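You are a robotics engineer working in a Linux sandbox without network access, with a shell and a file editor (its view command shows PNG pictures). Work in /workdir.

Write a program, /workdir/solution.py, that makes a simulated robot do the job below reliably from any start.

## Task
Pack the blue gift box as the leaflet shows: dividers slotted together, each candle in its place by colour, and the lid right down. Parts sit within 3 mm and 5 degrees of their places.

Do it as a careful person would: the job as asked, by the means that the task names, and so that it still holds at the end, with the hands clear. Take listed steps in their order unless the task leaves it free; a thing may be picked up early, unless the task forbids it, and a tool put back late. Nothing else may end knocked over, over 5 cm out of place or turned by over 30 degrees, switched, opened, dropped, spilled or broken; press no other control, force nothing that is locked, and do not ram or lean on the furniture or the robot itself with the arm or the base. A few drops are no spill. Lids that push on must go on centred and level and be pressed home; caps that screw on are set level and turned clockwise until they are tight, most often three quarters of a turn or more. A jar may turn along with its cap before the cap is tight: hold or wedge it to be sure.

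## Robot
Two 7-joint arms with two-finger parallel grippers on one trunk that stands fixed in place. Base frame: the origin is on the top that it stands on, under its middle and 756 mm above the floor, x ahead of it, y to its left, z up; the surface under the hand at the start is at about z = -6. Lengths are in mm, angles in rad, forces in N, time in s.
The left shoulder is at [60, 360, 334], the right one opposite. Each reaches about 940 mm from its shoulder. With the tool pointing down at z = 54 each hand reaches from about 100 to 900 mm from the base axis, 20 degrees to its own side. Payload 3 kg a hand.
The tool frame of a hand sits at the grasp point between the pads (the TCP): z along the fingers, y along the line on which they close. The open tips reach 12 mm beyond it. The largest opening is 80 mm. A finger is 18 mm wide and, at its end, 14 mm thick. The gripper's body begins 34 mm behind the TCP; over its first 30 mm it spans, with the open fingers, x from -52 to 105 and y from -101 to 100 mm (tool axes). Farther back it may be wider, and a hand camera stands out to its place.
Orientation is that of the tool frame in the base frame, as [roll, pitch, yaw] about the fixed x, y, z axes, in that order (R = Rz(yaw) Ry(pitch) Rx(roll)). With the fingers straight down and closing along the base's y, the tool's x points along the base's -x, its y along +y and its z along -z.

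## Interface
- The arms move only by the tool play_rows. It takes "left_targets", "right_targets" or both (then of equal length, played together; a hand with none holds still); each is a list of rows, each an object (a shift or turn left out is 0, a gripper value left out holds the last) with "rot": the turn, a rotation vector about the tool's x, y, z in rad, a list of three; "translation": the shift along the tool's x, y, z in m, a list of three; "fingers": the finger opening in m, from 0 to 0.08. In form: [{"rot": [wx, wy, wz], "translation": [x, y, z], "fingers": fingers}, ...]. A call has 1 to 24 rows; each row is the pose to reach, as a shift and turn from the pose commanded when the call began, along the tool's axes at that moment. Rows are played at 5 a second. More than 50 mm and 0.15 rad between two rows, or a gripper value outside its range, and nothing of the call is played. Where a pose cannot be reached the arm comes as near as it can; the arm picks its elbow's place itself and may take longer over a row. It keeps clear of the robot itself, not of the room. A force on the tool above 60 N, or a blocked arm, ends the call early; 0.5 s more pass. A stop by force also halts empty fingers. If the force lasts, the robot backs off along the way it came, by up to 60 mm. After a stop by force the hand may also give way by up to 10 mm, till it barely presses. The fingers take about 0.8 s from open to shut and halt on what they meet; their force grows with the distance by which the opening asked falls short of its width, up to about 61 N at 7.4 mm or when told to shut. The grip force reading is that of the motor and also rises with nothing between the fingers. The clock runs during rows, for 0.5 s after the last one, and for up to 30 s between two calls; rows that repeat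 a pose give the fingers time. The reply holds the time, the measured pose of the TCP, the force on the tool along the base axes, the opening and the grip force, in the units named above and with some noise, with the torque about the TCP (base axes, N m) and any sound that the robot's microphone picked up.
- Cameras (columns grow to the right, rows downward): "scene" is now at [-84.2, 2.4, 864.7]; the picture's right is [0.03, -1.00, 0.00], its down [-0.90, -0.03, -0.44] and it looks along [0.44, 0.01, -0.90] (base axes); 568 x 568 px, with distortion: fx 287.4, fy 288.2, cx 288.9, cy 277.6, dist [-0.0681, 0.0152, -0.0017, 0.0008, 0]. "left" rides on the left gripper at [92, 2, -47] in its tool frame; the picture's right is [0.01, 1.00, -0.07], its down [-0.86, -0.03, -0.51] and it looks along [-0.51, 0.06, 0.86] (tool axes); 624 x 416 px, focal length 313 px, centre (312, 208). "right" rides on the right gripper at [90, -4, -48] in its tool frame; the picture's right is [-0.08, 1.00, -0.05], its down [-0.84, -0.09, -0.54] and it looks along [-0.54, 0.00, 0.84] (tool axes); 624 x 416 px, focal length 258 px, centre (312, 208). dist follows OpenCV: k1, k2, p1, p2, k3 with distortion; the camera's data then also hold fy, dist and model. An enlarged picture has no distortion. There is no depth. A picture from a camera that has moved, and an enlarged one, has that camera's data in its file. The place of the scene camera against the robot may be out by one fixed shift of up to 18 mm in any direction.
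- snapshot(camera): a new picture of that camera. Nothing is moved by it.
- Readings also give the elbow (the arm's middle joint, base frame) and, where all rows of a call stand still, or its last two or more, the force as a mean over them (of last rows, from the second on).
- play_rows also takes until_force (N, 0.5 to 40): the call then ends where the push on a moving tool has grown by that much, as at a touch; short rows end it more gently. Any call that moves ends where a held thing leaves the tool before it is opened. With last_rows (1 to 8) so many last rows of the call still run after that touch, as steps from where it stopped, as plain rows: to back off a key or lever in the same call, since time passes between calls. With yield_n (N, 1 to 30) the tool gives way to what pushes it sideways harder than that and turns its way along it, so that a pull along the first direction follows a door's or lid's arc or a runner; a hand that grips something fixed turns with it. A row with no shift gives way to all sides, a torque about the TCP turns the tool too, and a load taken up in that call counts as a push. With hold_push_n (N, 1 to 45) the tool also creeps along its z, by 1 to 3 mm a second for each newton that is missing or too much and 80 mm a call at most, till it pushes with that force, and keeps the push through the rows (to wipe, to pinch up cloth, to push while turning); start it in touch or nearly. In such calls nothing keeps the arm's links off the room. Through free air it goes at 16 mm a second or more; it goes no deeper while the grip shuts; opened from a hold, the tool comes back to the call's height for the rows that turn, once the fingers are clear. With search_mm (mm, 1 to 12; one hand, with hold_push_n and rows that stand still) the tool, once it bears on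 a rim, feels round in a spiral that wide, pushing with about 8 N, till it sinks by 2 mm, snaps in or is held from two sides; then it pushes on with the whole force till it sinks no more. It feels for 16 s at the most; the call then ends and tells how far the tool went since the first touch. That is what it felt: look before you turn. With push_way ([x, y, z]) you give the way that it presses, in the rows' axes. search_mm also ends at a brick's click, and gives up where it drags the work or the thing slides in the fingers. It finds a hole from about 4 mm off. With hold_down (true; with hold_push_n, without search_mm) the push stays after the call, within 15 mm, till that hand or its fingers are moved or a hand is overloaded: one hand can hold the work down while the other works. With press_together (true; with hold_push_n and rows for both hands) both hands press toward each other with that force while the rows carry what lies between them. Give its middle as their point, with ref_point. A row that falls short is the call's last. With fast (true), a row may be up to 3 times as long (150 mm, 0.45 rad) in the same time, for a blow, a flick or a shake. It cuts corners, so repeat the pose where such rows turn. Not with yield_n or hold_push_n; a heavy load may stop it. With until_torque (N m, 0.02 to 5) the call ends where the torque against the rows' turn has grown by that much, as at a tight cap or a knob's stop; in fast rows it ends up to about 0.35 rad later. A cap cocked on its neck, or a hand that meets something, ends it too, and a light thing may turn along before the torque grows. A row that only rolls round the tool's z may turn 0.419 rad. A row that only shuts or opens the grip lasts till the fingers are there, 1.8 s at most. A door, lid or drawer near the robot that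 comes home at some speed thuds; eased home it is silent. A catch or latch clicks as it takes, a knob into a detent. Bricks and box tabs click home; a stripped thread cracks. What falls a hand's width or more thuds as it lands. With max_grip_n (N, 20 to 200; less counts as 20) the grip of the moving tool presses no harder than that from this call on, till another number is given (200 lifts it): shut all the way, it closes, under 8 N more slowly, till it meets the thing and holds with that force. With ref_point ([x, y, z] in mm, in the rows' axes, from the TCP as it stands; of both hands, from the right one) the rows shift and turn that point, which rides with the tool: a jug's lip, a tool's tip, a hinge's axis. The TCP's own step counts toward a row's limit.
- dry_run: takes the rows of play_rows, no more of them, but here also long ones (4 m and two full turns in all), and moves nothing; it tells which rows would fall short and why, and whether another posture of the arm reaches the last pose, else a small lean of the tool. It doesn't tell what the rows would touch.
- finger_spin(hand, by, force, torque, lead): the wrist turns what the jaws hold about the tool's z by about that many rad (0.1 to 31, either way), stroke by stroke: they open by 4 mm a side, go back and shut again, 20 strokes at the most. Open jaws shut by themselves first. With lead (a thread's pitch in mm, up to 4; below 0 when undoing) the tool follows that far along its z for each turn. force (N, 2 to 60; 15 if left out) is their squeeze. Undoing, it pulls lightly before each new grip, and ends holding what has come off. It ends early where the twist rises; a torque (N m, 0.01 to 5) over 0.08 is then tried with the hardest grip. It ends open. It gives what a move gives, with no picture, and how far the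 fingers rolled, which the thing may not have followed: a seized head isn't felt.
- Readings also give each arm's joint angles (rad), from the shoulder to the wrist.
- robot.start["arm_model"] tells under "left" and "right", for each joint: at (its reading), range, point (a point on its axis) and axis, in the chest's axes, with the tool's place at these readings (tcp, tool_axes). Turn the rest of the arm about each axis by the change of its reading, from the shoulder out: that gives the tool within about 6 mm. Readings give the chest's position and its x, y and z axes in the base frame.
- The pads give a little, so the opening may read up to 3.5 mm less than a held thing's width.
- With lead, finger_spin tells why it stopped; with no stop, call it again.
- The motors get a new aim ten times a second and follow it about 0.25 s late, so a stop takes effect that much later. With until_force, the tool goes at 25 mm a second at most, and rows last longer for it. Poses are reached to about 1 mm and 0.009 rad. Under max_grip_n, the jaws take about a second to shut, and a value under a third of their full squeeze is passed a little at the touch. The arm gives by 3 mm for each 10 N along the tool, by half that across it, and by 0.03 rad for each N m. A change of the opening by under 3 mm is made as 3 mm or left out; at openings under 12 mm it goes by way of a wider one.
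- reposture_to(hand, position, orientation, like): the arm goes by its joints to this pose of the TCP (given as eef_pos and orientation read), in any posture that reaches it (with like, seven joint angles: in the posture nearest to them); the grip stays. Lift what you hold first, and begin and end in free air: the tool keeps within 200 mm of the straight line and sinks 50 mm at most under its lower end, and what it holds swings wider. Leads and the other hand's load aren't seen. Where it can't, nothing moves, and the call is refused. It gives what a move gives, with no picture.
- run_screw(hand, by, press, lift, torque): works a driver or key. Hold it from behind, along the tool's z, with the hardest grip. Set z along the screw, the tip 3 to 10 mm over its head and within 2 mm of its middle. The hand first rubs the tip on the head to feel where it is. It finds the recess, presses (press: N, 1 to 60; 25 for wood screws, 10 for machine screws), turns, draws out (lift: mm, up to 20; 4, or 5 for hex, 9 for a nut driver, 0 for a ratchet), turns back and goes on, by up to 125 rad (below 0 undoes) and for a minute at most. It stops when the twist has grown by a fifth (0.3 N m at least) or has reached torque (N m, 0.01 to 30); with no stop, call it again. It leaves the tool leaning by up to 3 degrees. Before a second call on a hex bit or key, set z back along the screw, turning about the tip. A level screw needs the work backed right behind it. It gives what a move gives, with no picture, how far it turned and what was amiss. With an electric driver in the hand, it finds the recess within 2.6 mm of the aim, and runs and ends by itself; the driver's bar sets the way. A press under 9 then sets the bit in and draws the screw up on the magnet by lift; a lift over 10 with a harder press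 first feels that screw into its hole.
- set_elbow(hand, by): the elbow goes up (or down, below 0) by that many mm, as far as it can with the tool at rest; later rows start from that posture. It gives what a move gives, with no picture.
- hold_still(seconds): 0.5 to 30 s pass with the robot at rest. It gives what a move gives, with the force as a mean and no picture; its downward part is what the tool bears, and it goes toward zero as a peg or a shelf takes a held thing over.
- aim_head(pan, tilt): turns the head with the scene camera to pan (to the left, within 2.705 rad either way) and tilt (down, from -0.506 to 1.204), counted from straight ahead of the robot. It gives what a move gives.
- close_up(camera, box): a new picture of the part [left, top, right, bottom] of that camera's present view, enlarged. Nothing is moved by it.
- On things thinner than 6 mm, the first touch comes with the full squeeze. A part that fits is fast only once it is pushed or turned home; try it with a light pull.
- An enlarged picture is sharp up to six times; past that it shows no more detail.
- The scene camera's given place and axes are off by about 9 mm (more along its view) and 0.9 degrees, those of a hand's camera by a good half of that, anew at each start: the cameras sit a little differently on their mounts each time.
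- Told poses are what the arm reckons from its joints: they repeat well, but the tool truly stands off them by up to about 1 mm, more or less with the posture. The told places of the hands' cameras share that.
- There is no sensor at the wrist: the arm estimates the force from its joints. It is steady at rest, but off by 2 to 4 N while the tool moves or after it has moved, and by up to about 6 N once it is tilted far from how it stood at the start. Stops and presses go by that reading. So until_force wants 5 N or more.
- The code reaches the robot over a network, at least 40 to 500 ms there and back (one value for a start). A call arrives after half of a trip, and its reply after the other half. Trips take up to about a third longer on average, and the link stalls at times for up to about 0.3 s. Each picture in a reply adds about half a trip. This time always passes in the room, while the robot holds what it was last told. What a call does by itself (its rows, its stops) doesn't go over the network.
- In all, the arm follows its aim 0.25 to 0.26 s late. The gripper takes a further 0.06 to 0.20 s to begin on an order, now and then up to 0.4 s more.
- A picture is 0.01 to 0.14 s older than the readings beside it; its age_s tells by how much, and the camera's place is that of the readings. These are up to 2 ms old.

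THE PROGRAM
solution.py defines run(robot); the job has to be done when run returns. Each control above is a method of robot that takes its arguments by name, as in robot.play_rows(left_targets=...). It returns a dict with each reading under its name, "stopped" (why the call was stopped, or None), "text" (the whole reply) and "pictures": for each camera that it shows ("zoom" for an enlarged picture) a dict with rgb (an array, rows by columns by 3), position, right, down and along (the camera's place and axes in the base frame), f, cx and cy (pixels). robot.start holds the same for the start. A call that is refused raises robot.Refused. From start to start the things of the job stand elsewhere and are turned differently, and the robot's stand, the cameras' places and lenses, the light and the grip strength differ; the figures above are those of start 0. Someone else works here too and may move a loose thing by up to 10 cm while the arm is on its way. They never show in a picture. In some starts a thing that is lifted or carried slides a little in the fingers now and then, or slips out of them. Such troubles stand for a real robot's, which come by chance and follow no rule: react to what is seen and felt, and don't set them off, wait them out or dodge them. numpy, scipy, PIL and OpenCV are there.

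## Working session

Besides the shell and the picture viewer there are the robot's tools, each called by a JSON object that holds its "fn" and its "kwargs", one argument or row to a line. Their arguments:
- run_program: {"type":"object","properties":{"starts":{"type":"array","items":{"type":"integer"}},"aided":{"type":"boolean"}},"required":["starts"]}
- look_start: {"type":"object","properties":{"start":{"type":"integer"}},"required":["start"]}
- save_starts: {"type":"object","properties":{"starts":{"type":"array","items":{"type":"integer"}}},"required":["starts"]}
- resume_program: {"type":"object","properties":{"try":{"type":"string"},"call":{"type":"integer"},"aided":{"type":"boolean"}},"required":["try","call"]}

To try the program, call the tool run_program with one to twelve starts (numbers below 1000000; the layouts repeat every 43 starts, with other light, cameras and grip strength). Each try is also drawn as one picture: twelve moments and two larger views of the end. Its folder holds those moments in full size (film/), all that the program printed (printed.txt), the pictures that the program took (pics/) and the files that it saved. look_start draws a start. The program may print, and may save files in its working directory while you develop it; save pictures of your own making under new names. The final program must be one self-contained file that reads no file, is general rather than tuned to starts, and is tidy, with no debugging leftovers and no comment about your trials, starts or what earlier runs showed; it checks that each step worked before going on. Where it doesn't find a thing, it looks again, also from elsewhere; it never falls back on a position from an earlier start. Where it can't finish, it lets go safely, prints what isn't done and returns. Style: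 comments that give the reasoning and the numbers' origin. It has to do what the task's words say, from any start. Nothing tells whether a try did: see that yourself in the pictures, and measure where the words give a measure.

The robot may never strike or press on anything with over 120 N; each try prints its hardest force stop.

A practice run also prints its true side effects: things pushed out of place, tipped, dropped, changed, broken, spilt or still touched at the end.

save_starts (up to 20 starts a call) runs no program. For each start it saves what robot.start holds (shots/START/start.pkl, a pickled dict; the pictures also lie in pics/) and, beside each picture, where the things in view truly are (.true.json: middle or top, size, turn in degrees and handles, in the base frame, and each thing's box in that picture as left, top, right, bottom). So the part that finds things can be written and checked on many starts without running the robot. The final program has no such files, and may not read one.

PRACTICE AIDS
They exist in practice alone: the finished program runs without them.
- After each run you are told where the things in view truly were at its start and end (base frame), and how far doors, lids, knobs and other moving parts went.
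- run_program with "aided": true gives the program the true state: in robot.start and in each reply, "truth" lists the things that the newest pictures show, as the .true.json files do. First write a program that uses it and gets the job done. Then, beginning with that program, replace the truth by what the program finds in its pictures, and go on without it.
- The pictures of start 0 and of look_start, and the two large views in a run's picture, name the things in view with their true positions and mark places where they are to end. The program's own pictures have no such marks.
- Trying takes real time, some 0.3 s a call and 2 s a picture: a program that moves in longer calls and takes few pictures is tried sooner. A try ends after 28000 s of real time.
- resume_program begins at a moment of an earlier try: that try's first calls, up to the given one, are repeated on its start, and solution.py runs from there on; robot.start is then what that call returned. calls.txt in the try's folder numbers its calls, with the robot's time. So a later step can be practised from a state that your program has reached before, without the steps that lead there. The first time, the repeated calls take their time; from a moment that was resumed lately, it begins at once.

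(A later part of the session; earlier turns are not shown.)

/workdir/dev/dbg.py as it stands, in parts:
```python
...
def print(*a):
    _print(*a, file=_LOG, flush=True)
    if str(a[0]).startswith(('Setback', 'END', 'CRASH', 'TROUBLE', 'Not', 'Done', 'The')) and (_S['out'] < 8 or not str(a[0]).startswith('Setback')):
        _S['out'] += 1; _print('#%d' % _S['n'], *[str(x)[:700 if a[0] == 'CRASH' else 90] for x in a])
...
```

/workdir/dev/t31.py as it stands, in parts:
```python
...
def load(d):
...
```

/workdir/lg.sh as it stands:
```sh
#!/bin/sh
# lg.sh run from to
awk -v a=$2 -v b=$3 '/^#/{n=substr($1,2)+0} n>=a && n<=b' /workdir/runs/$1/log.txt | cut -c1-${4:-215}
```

{"fn": "run_program", "kwargs": {
  "starts": [59,64,65,66,67,68,69,70,71,72,73]
}}

```text
start 59: the program ran to its end; ended at 609 s after 400 calls; force stops 0; side effects: none; picture: runs/040_start59/film.png
truly, at the start (base frame, mm): gift box middle [373.0, 95.0, 16.0], turned -6.0 degrees; long divider middle [290.0, 352.0, 28.0], turned 101.0 degrees; short divider middle [331.0, 360.0, 28.0], turned 101.0 degrees; short divider middle [373.0, 368.0, 28.0], turned 101.0 degrees; purple votive middle [172.0, -256.0, 38.0], turned 35.0 degrees; cream votive middle [422.0, 357.0, 37.0], turned -110.0 degrees; yellow votive middle [480.0, 467.0, 37.0], turned 30.0 degrees; yellow votive middle [178.0, -193.0, 38.0], turned 162.0 degrees; cream votive middle [146.0, -56.0, 27.0], turned 58.0 degrees; purple votive middle [407.0, 466.0, 37.0], turned -120.0 degrees; gift box lid middle [374.0, -152.0, 41.0], turned 81.0 degrees; gift box leaflet middle [566.0, -253.0, 132.0], turned -99.0 degrees; yellow t-shirt middle [612.0, 119.0, 45.0], its own corners (two of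 the hem, then the upper outer ends) [[519.0, 171.0, 1.0], [548.0, 150.0, 1.0], [511.0, 90.0, 30.0], [514.0, 103.0, 3.0]], the middle of its top edge [668.0, 92.0, 78.0], 12% lying open; divider board middle [368.0, 367.0, 10.0], turned -79.0 degrees; lid board middle [300.0, -149.0, 5.0], turned -95.0 degrees
truly, at the end (base frame, mm): gift box middle [374.0, 95.0, 16.0], turned -7.0 degrees; yellow votive middle [418.0, 67.0, 29.0], turned -22.0 degrees; gift box lid middle [375.0, 95.0, 51.0], turned 173.0 degrees; divider board middle [369.0, 367.0, 10.0], turned -79.0 degrees; gift box leaflet middle [566.0, -253.0, 132.0], turned -99.0 degrees
#400 Done: the box is packed and shut.
#400 END calls 400 sim 609 s cpu 74 s mem 288

start 64: the program ran to its end; ended at 656 s after 434 calls; force stops 0; side effects: none; picture: runs/040_start64/film.png
truly, at the start (base frame, mm): gift box middle [351.0, -32.0, 17.0], turned 164.0 degrees; long divider middle [220.0, 257.0, 28.0], turned 99.0 degrees; short divider middle [262.0, 264.0, 28.0], turned 99.0 degrees; short divider middle [303.0, 270.0, 28.0], turned 99.0 degrees; cream votive middle [368.0, 176.0, 37.0], turned 21.0 degrees; purple votive middle [253.0, -419.0, 37.0], turned 109.0 degrees; yellow votive middle [377.0, 298.0, 37.0], turned -91.0 degrees; yellow votive middle [247.0, -207.0, 37.0], turned -165.0 degrees; purple votive middle [320.0, 380.0, 37.0], turned -139.0 degrees; cream votive middle [208.0, -354.0, 37.0], turned 45.0 degrees; gift box lid middle [366.0, -337.0, 41.0], turned 98.0 degrees; yellow t-shirt middle [573.0, 63.0, 45.0], its own corners (two of the hem, then the upper outer ends) [[471.0, 94.0, 1.0], [504.0, 80.0, 1.0], [480.0, 13.0, 30.0],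 [480.0, 27.0, 3.0]], the middle of its top edge [633.0, 48.0, 78.0], 12% lying open; gift box leaflet middle [613.0, -338.0, 132.0], turned -83.0 degrees; lid board middle [326.0, -292.0, 5.0], turned -83.0 degrees; divider board middle [299.0, 270.0, 10.0], turned -81.0 degrees
truly, at the end (base frame, mm): gift box middle [351.0, -31.0, 16.0], turned 163.0 degrees; yellow votive middle [389.0, -67.0, 30.0], turned -123.0 degrees; gift box lid middle [352.0, -31.0, 51.0], turned 164.0 degrees; lid board middle [326.0, -292.0, 5.0], turned -83.0 degrees; divider board middle [299.0, 270.0, 10.0], turned -81.0 degrees; gift box leaflet middle [613.0, -338.0, 132.0], turned -83.0 degrees
#280 Setback: the yellow candle isn't where it was.
#306 Setback: the yellow candle isn't in the fingers.
#434 Done: the box is packed and shut.
#434 END calls 434 sim 656 s cpu 85 s mem 280

start 65: the program ran to its end; ended at 723 s after 443 calls; force stops 0; side effects: none; picture: runs/040_start65/film.png
truly, at the start (base frame, mm): gift box middle [275.0, 56.0, 15.0], turned -100.0 degrees; long divider middle [220.0, 347.0, 27.0], turned 91.0 degrees; short divider middle [264.0, 348.0, 27.0], turned 91.0 degrees; short divider middle [308.0, 348.0, 27.0], turned 91.0 degrees; purple votive middle [154.0, -261.0, 17.0], turned 93.0 degrees; cream votive middle [220.0, -168.0, 37.0], turned -126.0 degrees; yellow votive middle [401.0, 471.0, 37.0], turned 78.0 degrees; yellow votive middle [379.0, 437.0, 37.0], turned -35.0 degrees; cream votive middle [246.0, -266.0, 37.0], turned 147.0 degrees; purple votive middle [345.0, 337.0, 37.0], turned -17.0 degrees; gift box lid middle [404.0, -266.0, 40.0], turned 162.0 degrees; gift box leaflet middle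 [614.0, -281.0, 130.0], turned -86.0 degrees; yellow t-shirt middle [588.0, 120.0, 43.0], its own corners (two of the hem, then the upper outer ends) [[488.0, 155.0, -1.0], [520.0, 139.0, -1.0], [494.0, 74.0, 28.0], [494.0, 87.0, 1.0]], the middle of its top edge [648.0, 102.0, 76.0], 12% lying open; lid board middle [350.0, -257.0, 3.0], turned -90.0 degrees; divider board middle [303.0, 348.0, 9.0], turned -89.0 degrees
truly, at the end (base frame, mm): gift box middle [276.0, 56.0, 15.0], turned -100.0 degrees; gift box lid middle [276.0, 57.0, 51.0], turned 80.0 degrees; divider board middle [303.0, 348.0, 9.0], turned -89.0 degrees; lid board middle [350.0, -257.0, 3.0], turned -90.0 degrees; gift box leaflet middle [614.0, -281.0, 130.0], turned -86.0 degrees
#443 Done: the box is packed and shut.
#443 END calls 443 sim 722 s cpu 81 s mem 280

start 66: the program ran to its end; ended at 1015 s after 509 calls; force stops 0; side effects: none; picture: runs/040_start66/film.png
truly, at the start (base frame, mm): gift box middle [272.0, -21.0, 17.0], turned -171.0 degrees; long divider middle [220.0, 207.0, 29.0], turned 98.0 degrees; short divider middle [263.0, 212.0, 29.0], turned 98.0 degrees; short divider middle [306.0, 218.0, 29.0], turned 98.0 degrees; cream votive middle [496.0, 217.0, 19.0], turned 100.0 degrees; purple votive middle [216.0, -186.0, 20.0], turned -177.0 degrees; yellow votive middle [247.0, 333.0, 38.0], turned 129.0 degrees; yellow votive middle [279.0, -383.0, 39.0], turned 76.0 degrees; purple votive middle [388.0, 212.0, 38.0], turned -115.0 degrees; cream votive middle [247.0, -476.0, 39.0], turned 174.0 degrees; gift box lid middle [396.0, -339.0, 42.0], turned -175.0 degrees; yellow t-shirt middle [594.0, 18.0, 46.0], its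 own corners (two of the hem, then the upper outer ends) [[493.0, 51.0, 1.0], [525.0, 36.0, 1.0], [501.0, -31.0, 30.0], [501.0, -17.0, 4.0]], the middle of its top edge [654.0, 2.0, 78.0], 12% lying open; gift box leaflet middle [633.0, -375.0, 132.0], turned -85.0 degrees; divider board middle [301.0, 218.0, 11.0], turned -82.0 degrees
truly, at the end (base frame, mm): gift box middle [274.0, -19.0, 17.0], turned -171.0 degrees; cream votive middle [232.0, -50.0, 31.0], turned 21.0 degrees; gift box lid middle [274.0, -18.0, 53.0], turned -171.0 degrees; lid board middle [358.0, -362.0, 5.0], turned -85.0 degrees; gift box leaflet middle [633.0, -375.0, 132.0], turned -85.0 degrees; divider board middle [301.0, 218.0, 11.0], turned -82.0 degrees
#22 Setback: the left camera didn't see enough of the box.
#244 Setback: the yellow candle isn't where it was.
#509 Done: the box is packed and shut.
#509 END calls 509 sim 1014 s cpu 106 s mem 286

start 67: the program ran to its end; ended at 708 s after 413 calls; force stops 0; side effects: none; picture: runs/040_start67/film.png
truly, at the start (base frame, mm): gift box middle [304.0, 34.0, 10.0], turned -175.0 degrees; long divider middle [243.0, 310.0, 22.0], turned 98.0 degrees; short divider middle [287.0, 316.0, 22.0], turned 98.0 degrees; short divider middle [330.0, 321.0, 22.0], turned 98.0 degrees; cream votive middle [382.0, 209.0, 31.0], turned 155.0 degrees; purple votive middle [393.0, 355.0, 31.0], turned -76.0 degrees; yellow votive middle [299.0, -255.0, 32.0], turned -163.0 degrees; yellow votive middle [226.0, -290.0, 21.0], turned 65.0 degrees; purple votive middle [419.0, 517.0, 12.0], turned 9.0 degrees; cream votive middle [217.0, -192.0, 21.0], turned -109.0 degrees; gift box lid middle [487.0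, -263.0, 35.0], turned -78.0 degrees; gift box leaflet middle [670.0, -224.0, 125.0], turned -82.0 degrees; lid board middle [400.0, -245.0, -2.0], turned -84.0 degrees; yellow t-shirt middle [629.0, 129.0, 38.0], its own corners (two of the hem, then the upper outer ends) [[527.0, 159.0, -6.0], [560.0, 145.0, -6.0], [536.0, 78.0, 23.0], [536.0, 92.0, -4.0]], the middle of its top edge [689.0, 114.0, 71.0], 12% lying open; divider board middle [325.0, 321.0, 3.0], turned -82.0 degrees
truly, at the end (base frame, mm): gift box middle [304.0, 34.0, 10.0], turned -175.0 degrees; gift box lid middle [305.0, 35.0, 46.0], turned 5.0 degrees; divider board middle [325.0, 321.0, 3.0], turned -82.0 degrees; lid board middle [400.0, -245.0, -2.0], turned -84.0 degrees
#413 Done: the box is packed and shut.
#413 END calls 413 sim 708 s cpu 77 s mem 283

start 68: the program ran to its end; ended at 590 s after 395 calls; force stops 0; side effects: none; picture: runs/040_start68/film.png
truly, at the start (base frame, mm): gift box middle [344.0, -52.0, 9.0], turned 45.0 degrees; long divider middle [277.0, 222.0, 20.0], turned 101.0 degrees; short divider middle [320.0, 230.0, 20.0], turned -79.0 degrees; short divider middle [363.0, 239.0, 20.0], turned 101.0 degrees; cream votive middle [459.0, 343.0, 30.0], turned -2.0 degrees; purple votive middle [413.0, 255.0, 30.0], turned -163.0 degrees; yellow votive middle [277.0, -424.0, 31.0], turned -9.0 degrees; yellow votive middle [279.0, -282.0, 31.0], turned -141.0 degrees; purple votive middle [353.0, 355.0, 30.0], turned 169.0 degrees; cream votive middle [211.0, -249.0, 20.0], turned 17.0 degrees; gift box lid middle [431.0, -361.0, 34.0], turned -112.0 degrees; gift box leaflet middle [659.0, -359.0, 124.0], turned -85.0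 degrees; lid board middle [380.0, -333.0, -3.0], turned -88.0 degrees; divider board middle [358.0, 238.0, 2.0], turned -79.0 degrees; yellow t-shirt middle [639.0, 61.0, 37.0], its own corners (two of the hem, then the upper outer ends) [[539.0, 97.0, -7.0], [571.0, 81.0, -7.0], [544.0, 15.0, 22.0], [545.0, 29.0, -5.0]], the middle of its top edge [699.0, 43.0, 70.0], 12% lying open
truly, at the end (base frame, mm): gift box middle [344.0, -51.0, 9.0], turned 45.0 degrees; cream votive middle [328.0, -101.0, 22.0], turned -77.0 degrees; purple votive middle [361.0, -68.0, 22.0], turned 151.0 degrees; gift box lid middle [345.0, -51.0, 45.0], turned -135.0 degrees; lid board middle [380.0, -333.0, -3.0], turned -88.0 degrees; divider board middle [358.0, 238.0, 2.0], turned -79.0 degrees; gift box leaflet middle [659.0, -359.0, 124.0], turned -85.0 degrees
#251 Setback: the yellow candle isn't where it was.
#395 Done: the box is packed and shut.
#395 END calls 395 sim 590 s cpu 77 s mem 258

start 69: the program ran to its end; ended at 654 s after 396 calls; force stops 0; side effects: none; picture: runs/040_start69/film.png
truly, at the start (base frame, mm): gift box middle [363.0, -34.0, 15.0], turned 15.0 degrees; long divider middle [228.0, 312.0, 27.0], turned 97.0 degrees; short divider middle [270.0, 317.0, 27.0], turned 97.0 degrees; short divider middle [312.0, 322.0, 27.0], turned 97.0 degrees; cream votive middle [296.0, -226.0, 37.0], turned -118.0 degrees; purple votive middle [378.0, 228.0, 36.0], turned 31.0 degrees; yellow votive middle [277.0, -173.0, 37.0], turned -6.0 degrees; yellow votive middle [363.0, 390.0, 36.0], turned -35.0 degrees; purple votive middle [432.0, 237.0, 36.0], turned 172.0 degrees; cream votive middle [286.0, -380.0, 37.0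], turned 152.0 degrees; gift box lid middle [444.0, -255.0, 40.0], turned 83.0 degrees; gift box leaflet middle [651.0, -277.0, 131.0], turned -83.0 degrees; yellow t-shirt middle [602.0, 124.0, 44.0], its own corners (two of the hem, then the upper outer ends) [[500.0, 153.0, 0.0], [533.0, 139.0, 0.0], [510.0, 73.0, 29.0], [510.0, 86.0, 2.0]], the middle of its top edge [662.0, 109.0, 77.0], 12% lying open; lid board middle [383.0, -260.0, 4.0], turned -81.0 degrees
truly, at the end (base frame, mm): gift box middle [363.0, -34.0, 15.0], turned 15.0 degrees; gift box lid middle [364.0, -34.0, 50.0], turned -165.0 degrees; divider board middle [307.0, 321.0, 9.0], turned -83.0 degrees; lid board middle [383.0, -260.0, 4.0], turned -81.0 degrees
#396 Done: the box is packed and shut.
#396 END calls 396 sim 654 s cpu 82 s mem 266

start 70: the program ran to its end; ended at 795 s after 410 calls; force stops 0; side effects: none; picture: runs/040_start70/film.png
truly, at the start (base frame, mm): gift box middle [366.0, 22.0, 14.0], turned 84.0 degrees; long divider middle [281.0, 318.0, 26.0], turned 82.0 degrees; short divider middle [325.0, 312.0, 26.0], turned 82.0 degrees; short divider middle [369.0, 305.0, 26.0], turned 82.0 degrees; purple votive middle [214.0, -197.0, 25.0], turned -149.0 degrees; cream votive middle [455.0, 211.0, 36.0], turned -23.0 degrees; yellow votive middle [437.0, 344.0, 36.0], turned -123.0 degrees; yellow votive middle [184.0, -339.0, 16.0], turned 87.0 degrees; cream votive middle [252.0, -273.0, 35.0], turned -107.0 degrees; purple votive middle [480.0, 480.0, 16.0], turned 174.0 degrees; gift box lid middle [440.0, -214.0, 39.0], turned -1.0 degrees; gift box leaflet middle [649.0, -324.0, 128.0], turned -88.0 degrees; yellow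 t-shirt middle [637.0, 77.0, 41.0], its own corners (two of the hem, then the upper outer ends) [[538.0, 116.0, -3.0], [569.0, 99.0, -3.0], [541.0, 34.0, 26.0], [542.0, 48.0, -1.0]], the middle of its top edge [696.0, 58.0, 74.0], 12% lying open; divider board middle [365.0, 306.0, 7.0], turned -98.0 degrees; lid board middle [382.0, -286.0, 1.0], turned -90.0 degrees
truly, at the end (base frame, mm): gift box middle [366.0, 23.0, 14.0], turned 84.0 degrees; cream votive middle [390.0, 20.0, 28.0], turned -44.0 degrees; purple votive middle [346.0, 73.0, 28.0], turned 21.0 degrees; gift box lid middle [367.0, 23.0, 50.0], turned -96.0 degrees; divider board middle [365.0, 306.0, 7.0], turned -98.0 degrees; lid board middle [382.0, -286.0, 1.0], turned -90.0 degrees
#410 Done: the box is packed and shut.
#410 END calls 410 sim 795 s cpu 79 s mem 259

start 71: the program ran to its end; ended at 836 s after 450 calls; force stops 0; side effects: none; picture: runs/040_start71/film.png
truly, at the start (base frame, mm): gift box middle [409.0, -1.0, 9.0], turned 102.0 degrees; long divider middle [209.0, 248.0, 21.0], turned 100.0 degrees; short divider middle [252.0, 256.0, 21.0], turned 100.0 degrees; short divider middle [295.0, 264.0, 21.0], turned 100.0 degrees; cream votive middle [353.0, 339.0, 30.0], turned 169.0 degrees; purple votive middle [267.0, -440.0, 31.0], turned -123.0 degrees; yellow votive middle [459.0, 333.0, 20.0], turned 82.0 degrees; yellow votive middle [403.0, 180.0, 30.0], turned 170.0 degrees; purple votive middle [258.0, -300.0, 31.0], turned 65.0 degrees; cream votive middle [191.0, -237.0, 20.0], turned 176.0 degrees; gift box lid middle [388.0, -303.0, 35.0], turned 128.0 degrees; gift box leaflet middle [617.0, -347.0, 124.0], turned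 -86.0 degrees; yellow t-shirt middle [602.0, 36.0, 37.0], its own corners (two of the hem, then the upper outer ends) [[502.0, 71.0, -7.0], [534.0, 55.0, -7.0], [508.0, -10.0, 22.0], [509.0, 3.0, -5.0]], the middle of its top edge [662.0, 18.0, 70.0], 12% lying open; divider board middle [290.0, 263.0, 3.0], turned -80.0 degrees; lid board middle [364.0, -320.0, -3.0], turned -86.0 degrees
truly, at the end (base frame, mm): gift box middle [409.0, 0.0, 9.0], turned 102.0 degrees; yellow votive middle [396.0, -51.0, 22.0], turned 19.0 degrees; yellow votive middle [423.0, 50.0, 22.0], turned 122.0 degrees; gift box lid middle [409.0, 0.0, 45.0], turned -78.0 degrees; lid board middle [364.0, -320.0, -3.0], turned -86.0 degrees; divider board middle [290.0, 263.0, 3.0], turned -80.0 degrees; gift box leaflet middle [617.0, -347.0, 124.0], turned -86.0 degrees
#177 Setback: the right arm was stopped: stopped (left hand): the arm was blocked (arm near the
#352 Setback: the cream candle isn't in the fingers.
#450 Done: the box is packed and shut.
#450 END calls 450 sim 836 s cpu 75 s mem 253

start 72: the program ran to its end; ended at 603 s after 389 calls; force stops 0; side effects: none; picture: runs/040_start72/film.png
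truly, at the start (base frame, mm): gift box middle [318.0, 137.0, 8.0], turned 16.0 degrees; long divider middle [263.0, 402.0, 19.0], turned 89.0 degrees; short divider middle [305.0, 401.0, 19.0], turned 89.0 degrees; short divider middle [347.0, 400.0, 19.0], turned 89.0 degrees; cream votive middle [450.0, 506.0, 28.0], turned -41.0 degrees; purple votive middle [205.0, -144.0, 28.0], turned -135.0 degrees; yellow votive middle [437.0, 445.0, 28.0], turned -143.0 degrees; yellow votive middle [190.0, -75.0, 18.0], turned 117.0 degrees; purple votive middle [471.0, 356.0, 28.0], turned 61.0 degrees; cream votive middle [166.0, -269.0, 18.0], turned 122.0 degrees; gift box lid middle [359.0, -243.0, 32.0], turned -112.0 degrees; divider board middle [343.0, 400.0, 2.0], turned -91.0 degrees; yellow t-shirt middle [612.0, 141.0, 36.0], its own corners (two of the hem, then the upper outer ends) [[515.0, 186.0, -8.0], [546.0, 167.0, -8.0], [513.0, 105.0, 21.0], [515.0, 118.0, -5.0]], the middle of its top edge [669.0, 118.0, 69.0], 12% lying open; gift box leaflet middle [584.0, -258.0, 123.0], turned -91.0 degrees
truly, at the end (base frame, mm): gift box middle [318.0, 138.0, 8.0], turned 17.0 degrees; short divider middle [339.0, 144.0, 9.0], turned -74.0 degrees; short divider middle [296.0, 131.0, 9.0], turned -73.0 degrees; cream votive middle [356.0, 173.0, 21.0], turned -85.0 degrees; yellow votive middle [369.0, 130.0, 21.0], turned 144.0 degrees; purple votive middle [325.0, 116.0, 21.0], turned 63.0 degrees; gift box lid middle [319.0, 138.0, 42.0], turned 17.0 degrees; divider board middle [342.0, 400.0, 2.0], turned -91.0 degrees; lid board middle [330.0, -233.0, -4.0], turned -91.0 degrees; gift box leaflet middle [584.0, -258.0, 123.0], turned -91.0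 degrees
#389 Done: the box is packed and shut.
#389 END calls 389 sim 603 s cpu 68 s mem 275

start 73: the program ran to its end; ended at 656 s after 403 calls; force stops 0; side effects: none; picture: runs/040_start73/film.png
truly, at the start (base frame, mm): gift box middle [414.0, -34.0, 12.0], turned -92.0 degrees; long divider middle [308.0, 271.0, 23.0], turned 89.0 degrees; short divider middle [351.0, 271.0, 23.0], turned 89.0 degrees; short divider middle [394.0, 270.0, 23.0], turned 89.0 degrees; cream votive middle [446.0, 364.0, 33.0], turned 19.0 degrees; purple votive middle [216.0, -265.0, 34.0], turned -82.0 degrees; yellow votive middle [456.0, 154.0, 33.0], turned 107.0 degrees; yellow votive middle [224.0, -377.0, 34.0], turned -155.0 degrees; purple votive middle [385.0, 393.0, 33.0], turned 76.0 degrees; cream votive middle [286.0, -222.0, 34.0], turned 107.0 degrees; gift box lid middle [387.0, -355.0, 37.0], turned -78.0 degrees; divider board middle [389.0, 270.0, 6.0], turned -91.0 degrees; yellow t-shirt middle [629.0, 26.0, 40.0], its own corners (two of the hem, then the upper outer ends) [[535.0, 75.0, -4.0], [564.0, 55.0, -4.0], [529.0, -7.0, 25.0], [532.0, 7.0, -2.0]], the middle of its top edge [686.0, 0.0, 73.0], 12% lying open; gift box leaflet middle [598.0, -348.0, 127.0], turned -94.0 degrees; lid board middle [323.0, -308.0, 0.0], turned -101.0 degrees
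truly, at the end (base frame, mm): gift box middle [414.0, -34.0, 12.0], turned -92.0 degrees; short divider middle [414.0, -57.0, 13.0], turned -2.0 degrees; cream votive middle [393.0, 14.0, 25.0], turned -28.0 degrees; yellow votive middle [390.0, -79.0, 25.0], turned 130.0 degrees; purple votive middle [438.0, -34.0, 25.0], turned 74.0 degrees; gift box lid middle [415.0, -34.0, 47.0], turned 88.0 degrees; lid board middle [323.0, -308.0, 0.0], turned -101.0 degrees; gift box leaflet middle [598.0, -348.0, 127.0], turned -94.0 degrees; divider board middle [389.0, 270.0, 6.0], turned -91.0 degrees
#183 Setback: the purple candle isn't where it was.
#403 Done: the box is packed and shut.
#403 END calls 403 sim 656 s cpu 81 s mem 275
```

```bash
cd /workdir; ./lg.sh 040_start71 150 200 260; echo; ./lg.sh 040_start66 0 75 260; python3 - <<'E'
import pickle
s,log=pickle.load(open('runs/040_start71/rec.pkl','rb'))
for i in range(173,180):
    n,kw,r=log[i]; print(i+1,n,{k:(len(v) if 'targets' in k else v) for k,v in kw.items()}); print(r['text'][:900] if i==176 else '')
E
```

```text
#151 REFUSED reposture_to it found no way there; nothing moved {'position': [282.02, 161.87, 170.64], 'like': [1.05, -0.34, -0.88, 2.97, -2.04, -0.14, 1.17]}
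#153 REFUSED reposture_to it found no way there; nothing moved {'position': [282.02, 161.87, 170.64], 'like': [1.05, -0.34, -0.88, 2.97, -2.04, -0.14, 1.17]}
#154 REFUSED reposture_to it found no way there; nothing moved {'position': [310.79, 160.04, 165.61], 'like': [0.99, -0.29, -0.77, 2.97, -1.8, -0.06, 0.86]}
#156 REFUSED reposture_to it found no way there; nothing moved {'position': [282.02, 161.87, 170.64], 'like': [1.05, -0.34, -0.88, 2.97, -2.04, -0.14, 1.17]}
#157 REFUSED reposture_to it found no way there; nothing moved {'position': [304.02, 159.92, 167.19], 'like': [1.0, -0.3, -0.8, 2.97, -1.86, -0.08, 0.94]}
#158 REFUSED reposture_to it found no way there; nothing moved {'position': [317.24, 160.52, 163.83], 'like': [0.97, -0.28, -0.74, 2.96, -1.74, -0.04, 0.79]}
#160 REFUSED reposture_to it found no way there; nothing moved {'position': [282.02, 161.87, 170.64], 'like': [1.05, -0.34, -0.88, 2.97, -2.04, -0.14, 1.17]}
#161 REFUSED reposture_to it found no way there; nothing moved {'position': [304.02, 159.92, 167.19], 'like': [1.0, -0.3, -0.8, 2.97, -1.86, -0.08, 0.94]}
#162 REFUSED reposture_to it found no way there; nothing moved {'position': [310.79, 160.04, 165.61], 'like': [0.99, -0.29, -0.77, 2.97, -1.8, -0.06, 0.86]}
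#164 REFUSED reposture_to it found no way there; nothing moved {'position': [282.02, 161.87, 170.64], 'like': [1.05, -0.34, -0.88, 2.97, -2.04, -0.14, 1.17]}
#165 REFUSED reposture_to it found no way there; nothing moved {'position': [296.95, 160.17, 168.55], 'like': [1.02, -0.32, -0.83, 2.97, -1.92, -0.1, 1.02]}
#166 REFUSED reposture_to it found no way there; nothing moved {'position': [304.02, 159.92, 167.19], 'like': [1.0, -0.3, -0.8, 2.97, -1.86, -0.08, 0.94]}
#168 REFUSED reposture_to it found no way there; nothing moved {'position': [282.02, 161.87, 170.64], 'like': [1.05, -0.34, -0.88, 2.97, -2.04, -0.14, 1.17]}
#169 REFUSED reposture_to it found no way there; nothing moved {'position': [296.95, 160.17, 168.55], 'like': [1.02, -0.32, -0.83, 2.97, -1.92, -0.1, 1.02]}
#171 REFUSED reposture_to it found no way there; nothing moved {'position': [282.02, 161.87, 170.64], 'like': [1.05, -0.34, -0.88, 2.97, -2.04, -0.14, 1.17]}
#172 REFUSED reposture_to it found no way there; nothing moved {'position': [289.6, 160.82, 169.7], 'like': [1.04, -0.33, -0.85, 2.97, -1.98, -0.12, 1.1]}
#174 REFUSED reposture_to it found no way there; nothing moved {'position': [282.02, 161.87, 170.64], 'like': [1.05, -0.34, -0.88, 2.97, -2.04, -0.14, 1.17]}
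#177 reposture_to STOP stopped (left hand): the arm was blocked (arm near the robot's body); the commanded pose is now the measured o []
Setback: the right arm was stopped: stopped (left hand): the arm was blocked (arm near the robot's body); the commanded pose is now the measured one.
#187 t345 locate  -> 3 views purple candle@[ 267. -440.   27.] 0.82 z-axis [0. 0. 1.]
#187 t345 fetch  -> purple candle@[ 267. -440.   27.] right d2.4 c1.4(34 deg) w39 / right d2.4 c1.6(34 deg) w39
#191 t355 sight right purple candle@[ 267. -440.   27.] True -> 1.38
#194 t359 sight right purple candle@[ 265. -439.   27.] False -> 0.23

#10 t17 search  -> box@[266. -28.  11.] 0.80; rack@[258. 209.  10.] 0.98; lid@[ 397. -357.   16.] 0.79; leaflet@[  0.  -2. 133.] 0.00; long divider@[ 0.  0. 15.] 0.00; short divider@[ 0.  0. 15.] 0.00; short divider@[ 0.  0. 15.] 0.00; purple candle@[392. 212.
#15 t32 balance  -> left -0.03 -0.06
#17 t37 balance  -> left -0.03 -0.05
#19 t42 balance  -> left -0.03 -0.06
#21 t47 balance  -> left -0.02 -0.05
#22 t47 balance  -> scene 0.05 -0.15
#22 t47 calibrate left !! the left camera didn't see enough of the box
Setback: the left camera didn't see enough of the box.
#30 t64 search  -> box@[272. -22.  16.] 0.84; rack@[258. 209.  11.] 0.98; lid@[ 397. -357.   16.] 0.79; leaflet@[ 625. -375.  142.] 0.99; long divider@[-0.  0. 16.] 0.00; short divider@[ 0.  0. 16.] 0.00; short divider@[ 0.  0. 16.] 0.00; purple candle@[392. 2
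#34 t74 balance  -> left -0.04 -0.04
#36 t79 balance  -> left -0.03 -0.06
#38 t83 balance  -> left -0.03 -0.05
#40 t88 balance  -> left -0.03 -0.06
#42 t97 balance  -> left -0.05 -0.02
#43 t97 balance  -> scene 0.04 -0.13
#43 t97 calibrate left -> [-0.9  4.   2.5 -0.1  0.3 -0. ] scene [-7.3  5.2 10.6  0.6 -0.1 -0.2] scale 1.0008 box [272.2 -22.3  -0.3   0.   -0.    9.3]
#48 t109 balance  -> right 0.04 -0.12
#50 t114 balance  -> right 0.04 -0.12
#52 t119 balance  -> right 0.04 -0.13
#54 t125 balance  -> right 0.03 -0.12
#56 t129 balance  -> right 0.03 -0.11
#58 t136 balance  -> right 0.02 -0.10
#59 t136 balance  -> scene 0.04 -0.13
#59 t136 calibrate right -> [-1.7 -8.   0.9 -0.1 -0.2  0. ] scene [-8.7  6.7 17.1  0.6 -0.1 -0.2] scale 0.9935 box [272.2 -21.6  -0.4   0.   -0.    9.3]
#68 t146 search  -> box@[272. -22.  17.] 0.84; rack@[262. 211.  16.] 0.98; lid@[ 402. -343.   21.] 0.81; leaflet@[ 630. -374.  131.] 0.99; long divider@[ 0.  0. 15.] 0.00; short divider@[ 0.  0. 15.] 0.00; short divider@[ 0.  0. 15.] 0.00; purple candle@[394. 
#69 t146 read_leaflet scene -> (yellow,purple,cream,cream,purple,yellow)
#70 t146 find_board  -> 1
rack 3 [2.59 1.86 1.89] [0.9  0.85 0.83] [(220.0, True), (262.0, True), (305.0, True)]
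174 reposture_to {'hand': 'left', 'position': [282.01784461682905, 161.86750386232453, 170.63704242494538], 'like': [1.0549040367661267, -0.338779560484439, -0.8826577352385456, 2.974332011805233, -2.0405598087419525, -0.1380908716109197, 1.172259999999969], 'orientation': [3.141592653589793, 0.5, 2.0915926535897933]}

175 play_rows {'left_targets': 1}

176 play_rows {'right_targets': 2}

177 reposture_to {'hand': 'right', 'position': [468.3561664537824, -198.66769209471562, 114.7285142630081], 'like': [0.39715174945848697, 0.14435593739590605, -0.03009528227878648, 2.5249930274482004, 0.10766160206366432, 0.5882364071085435, 0.40762977936423445], 'orientation': [-3.135883990119442, -0.12570735213147843, 3.00838054465447]}
time: 318.6
left_eef_pos: [281.7, 161.2, 170.8]
left_orientation: [-3.142, 0.499, 2.093]
left_ft_force: [1.5, 0.6, 1.9]
left_torque: [-0.01, 0.2, 0.15]
left_finger_gap: 80.1
left_gripper_force: 0.0
left_joint angles: [1.089, -0.332, -0.876, 2.936, -2.189, -0.141, 1.361]
left_elbow: [92.2, 435.9, 650.0]
right_eef_pos: [399.0, -26.7, 95.4]
right_orientation: [-3.138, 0.005, -2.927]
right_ft_force: [0.2, -0.2, -3.4]
right_torque: [-0.02, -0.01, -0.1]
right_finger_gap: 54.6
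right_gripper_force: 0.1
right_joint angles: [0.824, 0.246, -0.044, 2.482, 0.012, 0.412, 0.557]
right_elbow: [169.1, -247.0, 620.0]
chest position: [-0.1, 0.1, 333.9]
chest axes: [[1.0, 0.0, 0.0], [0.0, 1.0, 0.0], [0.0, 0.0, 1.0]]
head pan, tilt: [-0.154, 1.04]
stops so far: 1
stopped (left hand): the arm was blocked (arm near the robot's body); the commanded pose is now the measured one
178 reposture_to {'hand': 'left', 'position': [537.1506264302616, 259.26842779669687, 158.23060678015673], 'like': [0.5106751771527759, 0.0915693777515576, -0.2765044918190147, 2.517105049789888, -1.0596747848111274, 0.4455916441228678, 0.3597198280566024], 'orientation': [2.633537174765127, 0.007180144145032541, 2.3066178094991376]}

179 reposture_to {'hand': 'left', 'position': [480.74392209037796, 450.2779973595423, 140.14713965467837], 'like': [0.041322889546866304, 0.14513005157874492, -0.20017907631167067, 2.406027444517656, -0.16056136695365475, 0.9096121183554814, -0.951612330906803], 'orientation': [-2.9415632925944104, -0.28430549926746584, 2.2041481111586005]}

180 reposture_to {'hand': 'left', 'position': [320.0, 470.0, 330.0], 'like': [-0.32486975467058254, -0.8915209619606999, -0.0671996975560134, 2.825317475591163, -0.05595996563708594, 1.207298997487222, -2.547740000000007], 'orientation': [3.141592653589793, 0.0, 0.9415926535897929]}
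```

```bash
cd /workdir; cat dev/p2_arm.py
```

```text
# ------------------------------------------------------------------ motion

NO_SPHERES = np.zeros((0, 4))
HOVER = 75       # how far short of a grip the hand stops to look: the part then fills its picture
ELBOW_ROOM = 45  # between the two arms: the robot stops an arm some 30 mm short of the other
POLE = np.r_[spheres([-20], [0], range(0, 900, 60), 50), spheres([40], [0], [0], 40)]  # carries the head


def hand_spheres(gap, mount, camera_radius=21):
    """Spheres over fingers, gripper body, camera and flange, in the tool frame. The sizes are
    those of the robot's description; the body's slim waist is measured from pictures."""
    inner = gap / 2
    both = lambda *ys: [side * (inner + y) for side in (-1, 1) for y in ys]
    camera = mount[:3, 3] - 14 * Z
    return np.r_[spheres([-6, 0, 6], both(3, 11), [-3, 9], 3.3),
                 spheres([-4, 4], both(15), [-14], 6), spheres([-4, 4], both(18), [-26], 7),
                 spheres([0], np.linspace(-82, 82, 11), [-55], 22),
                 spheres([0], np.linspace(-72, 72, 5), [-76], 32),
                 spheres([-41], [-7, 7], [-48, -64], 13),
                 [(*camera, camera_radius), (60, 0, -75, 18), (0, 0, -130, 50), (0, 0, -180, 55), (0, 0, -235, 55)],
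                 spheres([0], [-55, 55], [-128], 35)]


class Arm:
    """One arm: its readings, its camera's mount, and moves that keep clear of known things."""

    def __init__(self, rig, name):
        self.rig, self.name = rig, name
        start = rig.readings
        self.side = 1 if name == "left" else -1
        self.chain = Chain(start["arm_model"][name],
                           pose(np.array(start["chest axes"]).T, start["chest position"]))
        self.aim = self.tool
        self.mount = inv(self.tool) @ told_pose(start["pictures"][name])
        self.part = self.grip = self.width = None  # what it holds, the tool's pose on that, the width there
        self.tries = 0                             # how often it has tried to put down what it holds
        self.failures = []                         # tool poses at which something went wrong
        self.bulk = np.array([ball for ball in hand_spheres(0, self.mount) if ball[3] > 24 or ball[0] > 70])
        x, y, _ = self.chain.point[0]
        self.column = np.r_[spheres([x], [y], range(70, 300, 35), 60), spheres([x - 20, x - 80], [y], [10], 92)]
        self.guard = drum(105, 25, 400) @ shift(-x, -y, 0)  # round the column: the robot lets no hand in

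    def read(self, what):
        return np.array(self.rig.readings[f"{self.name}_{what}"])

    @property
    def tool(self):
        return pose(Rotation.from_euler("xyz", self.read("orientation")).as_matrix(), self.read("eef_pos"))

    @property
    def gap(self):
        return float(self.read("finger_gap"))

    @property
    def other(self):
        return self.rig.arms["left" if self.name == "right" else "right"]

    @property
    def load(self):
        """Spheres over what the hand carries, in the tool frame."""
        return carry_spheres(inv(self.grip), self.part.spheres) if self.part else NO_SPHERES

    def body(self, posture=None, gap=None):
        """Spheres over links and hand, as the arm stands now or in a given posture."""
        tools, centres, radii = self.chain.links(self.read("joint angles") if posture is None else posture)
        hand = hand_spheres(self.gap if gap is None else gap, self.mount)
        return np.r_[np.c_[centres[0], radii], carry_spheres(self.tool if posture is None else tools[0], hand)]

    def looking(self, point, yaw, distance, tilt=0.0):
        """The tool pose that has a point in the middle of the hand camera's picture."""
        attitude = turn(Z * yaw) @ DOWN @ turn(Y * tilt)
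        return shift(*(point - carry(attitude @ self.mount, [0, 0, distance]))) @ attitude

    def hand_room(self, tools, solids, gap):
        """The hand's clearance at tool poses from things and, with its load, from the robot's fixed
        parts. The robot's own guard takes the camera to be smaller than it is."""
        hand, guarded, load = hand_spheres(gap, self.mount), hand_spheres(gap, self.mount, 15), self.load
        return np.min([clearance(*swept(tools, hand), solids), sphere_gap(*swept(tools, np.r_[hand, load]), POLE),
                       clearance(*swept(tools, np.r_[guarded, load]), [self.guard, self.other.guard])], axis=0)

    def link_room(self, postures, solids, beside):
        """The links' clearance from things, from the robot itself and from `beside` (spheres)."""
        tools, centres, radii = self.chain.links(postures)
        room = np.minimum(clearance(centres[:, 3:], radii[3:], solids + [self.other.guard]),  # the shoulder stays put
                          sphere_gap(centres, radii, np.r_[POLE, beside]) - 10)
        hand, sizes = swept(tools, np.r_[self.bulk, self.load])
        spans = np.linalg.norm(hand[:, :, None] - centres[:, None, :6], axis=-1)  # shoulder and upper arm
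        return np.minimum(room, (spans - sizes[:, None] - radii[:6]).min((1, 2)))

    def plan(self, tools, solids, beside=NO_SPHERES):
        """(cost, posture) for the first tool pose, such that the others follow without a change
        of posture; the cost is infinite where there is none."""
        postures = costs = None
        for tool in tools[::-1]:
            options = self.chain.postures(tool)
            if len(options):
                options = options[self.link_room(options, solids, beside) > 12]
            if not len(options):
                return np.inf, None
            strain = self.chain.strain(options)
            if postures is not None:
                jump = np.linalg.norm(options[:, None] - postures, axis=-1)
                strain = np.maximum(strain, (costs + np.where(jump < 1.2, 2 * jump ** 2, np.inf)).min(1))
            postures, costs = options, strain
        costs = costs + 0.25 * np.linalg.norm(postures - self.read("joint angles"), axis=1)
        return costs.min(), postures[costs.argmin()]

    def route(self, goal, solids):
        """Closely spaced postures from here to the goal: straight through joint space where
        that is free, else by the shortest of many random detours."""
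        start, hand = self.read("joint angles"), np.r_[hand_spheres(self.gap, self.mount), self.load]
        beside = np.r_[self.other.body(), carry_spheres(self.other.tool, self.other.load)] + [0, 0, 0, 20]
        if apart(self.body(goal), beside) + 20 < ELBOW_ROOM - 5:
            raise Blocked(f"the {self.other.name} arm is in the way")

        def room(postures):
            tools = self.chain.forward(postures)[0]
            return np.min([self.link_room(postures, solids, beside), sphere_gap(*swept(tools, hand), beside),
                           clearance(*swept(tools, hand), solids), self.hand_room(tools, [], self.gap)], axis=0)

        ends = np.minimum(room(np.array([start, goal])), 20) - 2
        random = np.random.default_rng(0)
        thirds = np.linspace(start, goal, 4)[1:3]
        bends = random.normal(size=(400, 1, 7)) + 0.5 * random.normal(size=(400, 2, 7))
        detours = np.clip(thirds + bends * np.linspace(0, 0.7, 400)[:, None, None],
                          self.chain.low + 0.06, self.chain.high - 0.06)
        for vias in detours:
            knots = [start, *vias, goal]
            path = np.vstack([np.linspace(a, b, 2 + int(abs(b - a).max() / 0.08))
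                              for a, b in zip(knots, knots[1:])])
            # 18 mm are kept, except close to an end that is itself tighter.
            near = np.linalg.norm(path[:, None] - [start, goal], axis=-1)
            needed = np.minimum(18, (ends + 15 * near).min(1))
            if (room(path[::4]) > needed[::4]).all() and (room(path) > needed).all():
                return path
        raise Blocked(f"no free way for the {self.name} arm")

    def travel(self, tool, posture, solids):
        """Goes through free air by the joints, in legs so short that the robot's own way
        between their ends is the one that was checked."""
        path = self.route(posture, solids)
        tools = self.chain.forward(path)[0]
        tools[-1] = tool
        places = tools[:, :3, 3]

        def off_chord(points):
            return np.linalg.norm(np.cross(points - points[0], unit(points[-1] - points[0])), axis=1).max()

        def one_leg(i, j):
            steps = path[i:j + 1] - path[i]
            bent = np.linalg.norm(steps - np.outer(steps @ unit(steps[-1]), unit(steps[-1])), axis=1).max()
            sinks = min(places[i, 2], places[j, 2]) - places[i:j + 1, 2].min()
            return bent < 0.01 and sinks < 30 and off_chord(places[i:j + 1]) < 140

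        i = 0
        while i < len(path) - 1:
            j = next((j for j in range(len(path) - 1, i, -1) if one_leg(i, j)), i + 1)
            while j > i and not self.hop(tools[j], path[j]):
                j = (i + j) // 2
            if j == i:
                j += 1
                self.glide(tools[j])
            i = j

    def hop(self, tool, posture):
        """One leg by the joints. Returns False where the robot finds no way for it."""
        try:
            reply = self.rig.call("reposture_to", hand=self.name, position=tool[:3, 3].tolist(), like=posture.tolist(),
                                  orientation=Rotation.from_matrix(tool[:3, :3]).as_euler("xyz").tolist())
        except Trouble:
            return False
        self.aim = self.tool if reply["stopped"] else tool
        if reply["stopped"]:
            raise Trouble(f"the {self.name} arm was stopped: {reply['stopped']}")
        return True

    def rows(self, tool, step):
        move = untwist(inv(self.aim) @ tool)
        count = max(np.linalg.norm(move[:3]) / step, np.linalg.norm(move[3:]) / 0.1, 1)
        count = min(24, int(np.ceil(count)))
        return [{"translation": (move[:3] * k / count / 1000).tolist(), "rot": (move[3:] * k / count).tolist()}
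                for k in range(1, count + 1)]

    def reaches(self, tool):
        return "fall short" not in self.rig.call("dry_run", **{f"{self.name}_targets": self.rows(tool, 20)})["text"]

    def line(self, tool, step=20, **options):
        """A straight move of `step` mm a row. Returns why it stopped early, or None."""
        reply = self.rig.call("play_rows", **{f"{self.name}_targets": self.rows(tool, step)}, **options)
        stopped = reply["stopped"] or ("out of reach" if "out of reach" in reply["text"] else None)
        self.aim = self.tool if stopped else tool
        return stopped

    def settle(self, tool, within):
        """Comes down onto a pose until the readings agree with it. The joints stick by about
        0.5 mm against the way they last went, so each try ends going down, as the next move will."""
        aim = tool
        for _ in range(4):
            self.glide(raised(aim, 8))
            self.glide(aim, 3)
            miss = untwist(inv(self.tool) @ tool)
            if max(np.linalg.norm((tool - self.tool)[:2, 3]), 60 * np.linalg.norm(miss[3:])) < within:
                break
            aim = tool @ inv(self.tool) @ aim

    def glide(self, tool, step=20, **options):
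        """A straight move through what should be free air."""
        stopped = self.line(tool, step, **options)
        if stopped:
            raise Trouble(f"the {self.name} arm was stopped: {stopped}")

    def creep(self, tool):
        """The same close to things. It ends at a touch: 9 N is twice what the force reading errs by."""
        self.glide(tool, 4, until_force=9)

    def fingers(self, gap, **options):
        self.rig.call("play_rows", **{f"{self.name}_targets": [{"fingers": gap / 1000}] * 2}, **options)

    @contextlib.contextmanager
    def trying(self, tool):
        """Notes a tool pose at which the enclosed steps fail, so that the next plan differs."""
        try:
            yield
        except Trouble:
            self.failures.append(tool)
            raise

    def failures_near(self, tool):
        return sum(np.linalg.norm(untwist(inv(failed) @ tool) / [25, 25, 25, 0.35, 0.35, 0.35]) < 1 for failed in self.failures)

    def take_hold(self, part, width):
        self.part, self.grip, self.width, self.tries = part, inv(part.frame) @ self.tool, width, 0
        part.holder, part.lodged = self, False
        self.check_hold()

    def grips(self, width):
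        """Whether the opening fits a part's width; the pads give by up to 3.5 mm."""
        return max(width / 3, width - 5) < self.gap < width + 3

    def check_hold(self):
        """Brings the held part's pose up to date, or counts it as lost."""
        part = self.part
        part.frame = self.tool @ inv(self.grip)
        if not self.grips(self.width):
            self.part, part.holder, part.trust = None, None, 0.0
            raise Trouble(f"the {part.shape.name} isn't in the fingers")

    def lift(self, height):
        """Lifts the held part straight up till its foot is at a height, or as far as the arm can."""
        self.check_hold()
        self.line(raised(self.aim, max(0, height - self.part.foot)), 8)
        self.check_hold()

    def let_go(self, opening, way=raised):
        self.fingers(opening)
        self.part.holder, self.part = None, None
        self.line(way(self.aim, HOVER), 10)
        self.fingers(80)


class Rig:
    """The robot: its latest readings, its arms and its cameras."""

    def __init__(self, robot):
        self.robot = robot
        self.readings = dict(robot.start)
        self.lenses = dict(robot.start["pictures"])
        self.arms = {name: Arm(self, name) for name in HANDS}

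    def call(self, control, **arguments):
        try:
            reply = getattr(self.robot, control)(**arguments)
        except self.robot.Refused as refusal:
            raise Trouble(f"{control} was refused: {refusal}") from refusal
        self.readings.update(reply)
        return reply


def told_pose(picture):
    axes = np.array([picture["right"], picture["down"], picture["along"]]).T
    return pose(Rotation.from_matrix(axes).as_matrix(), picture["position"])
```

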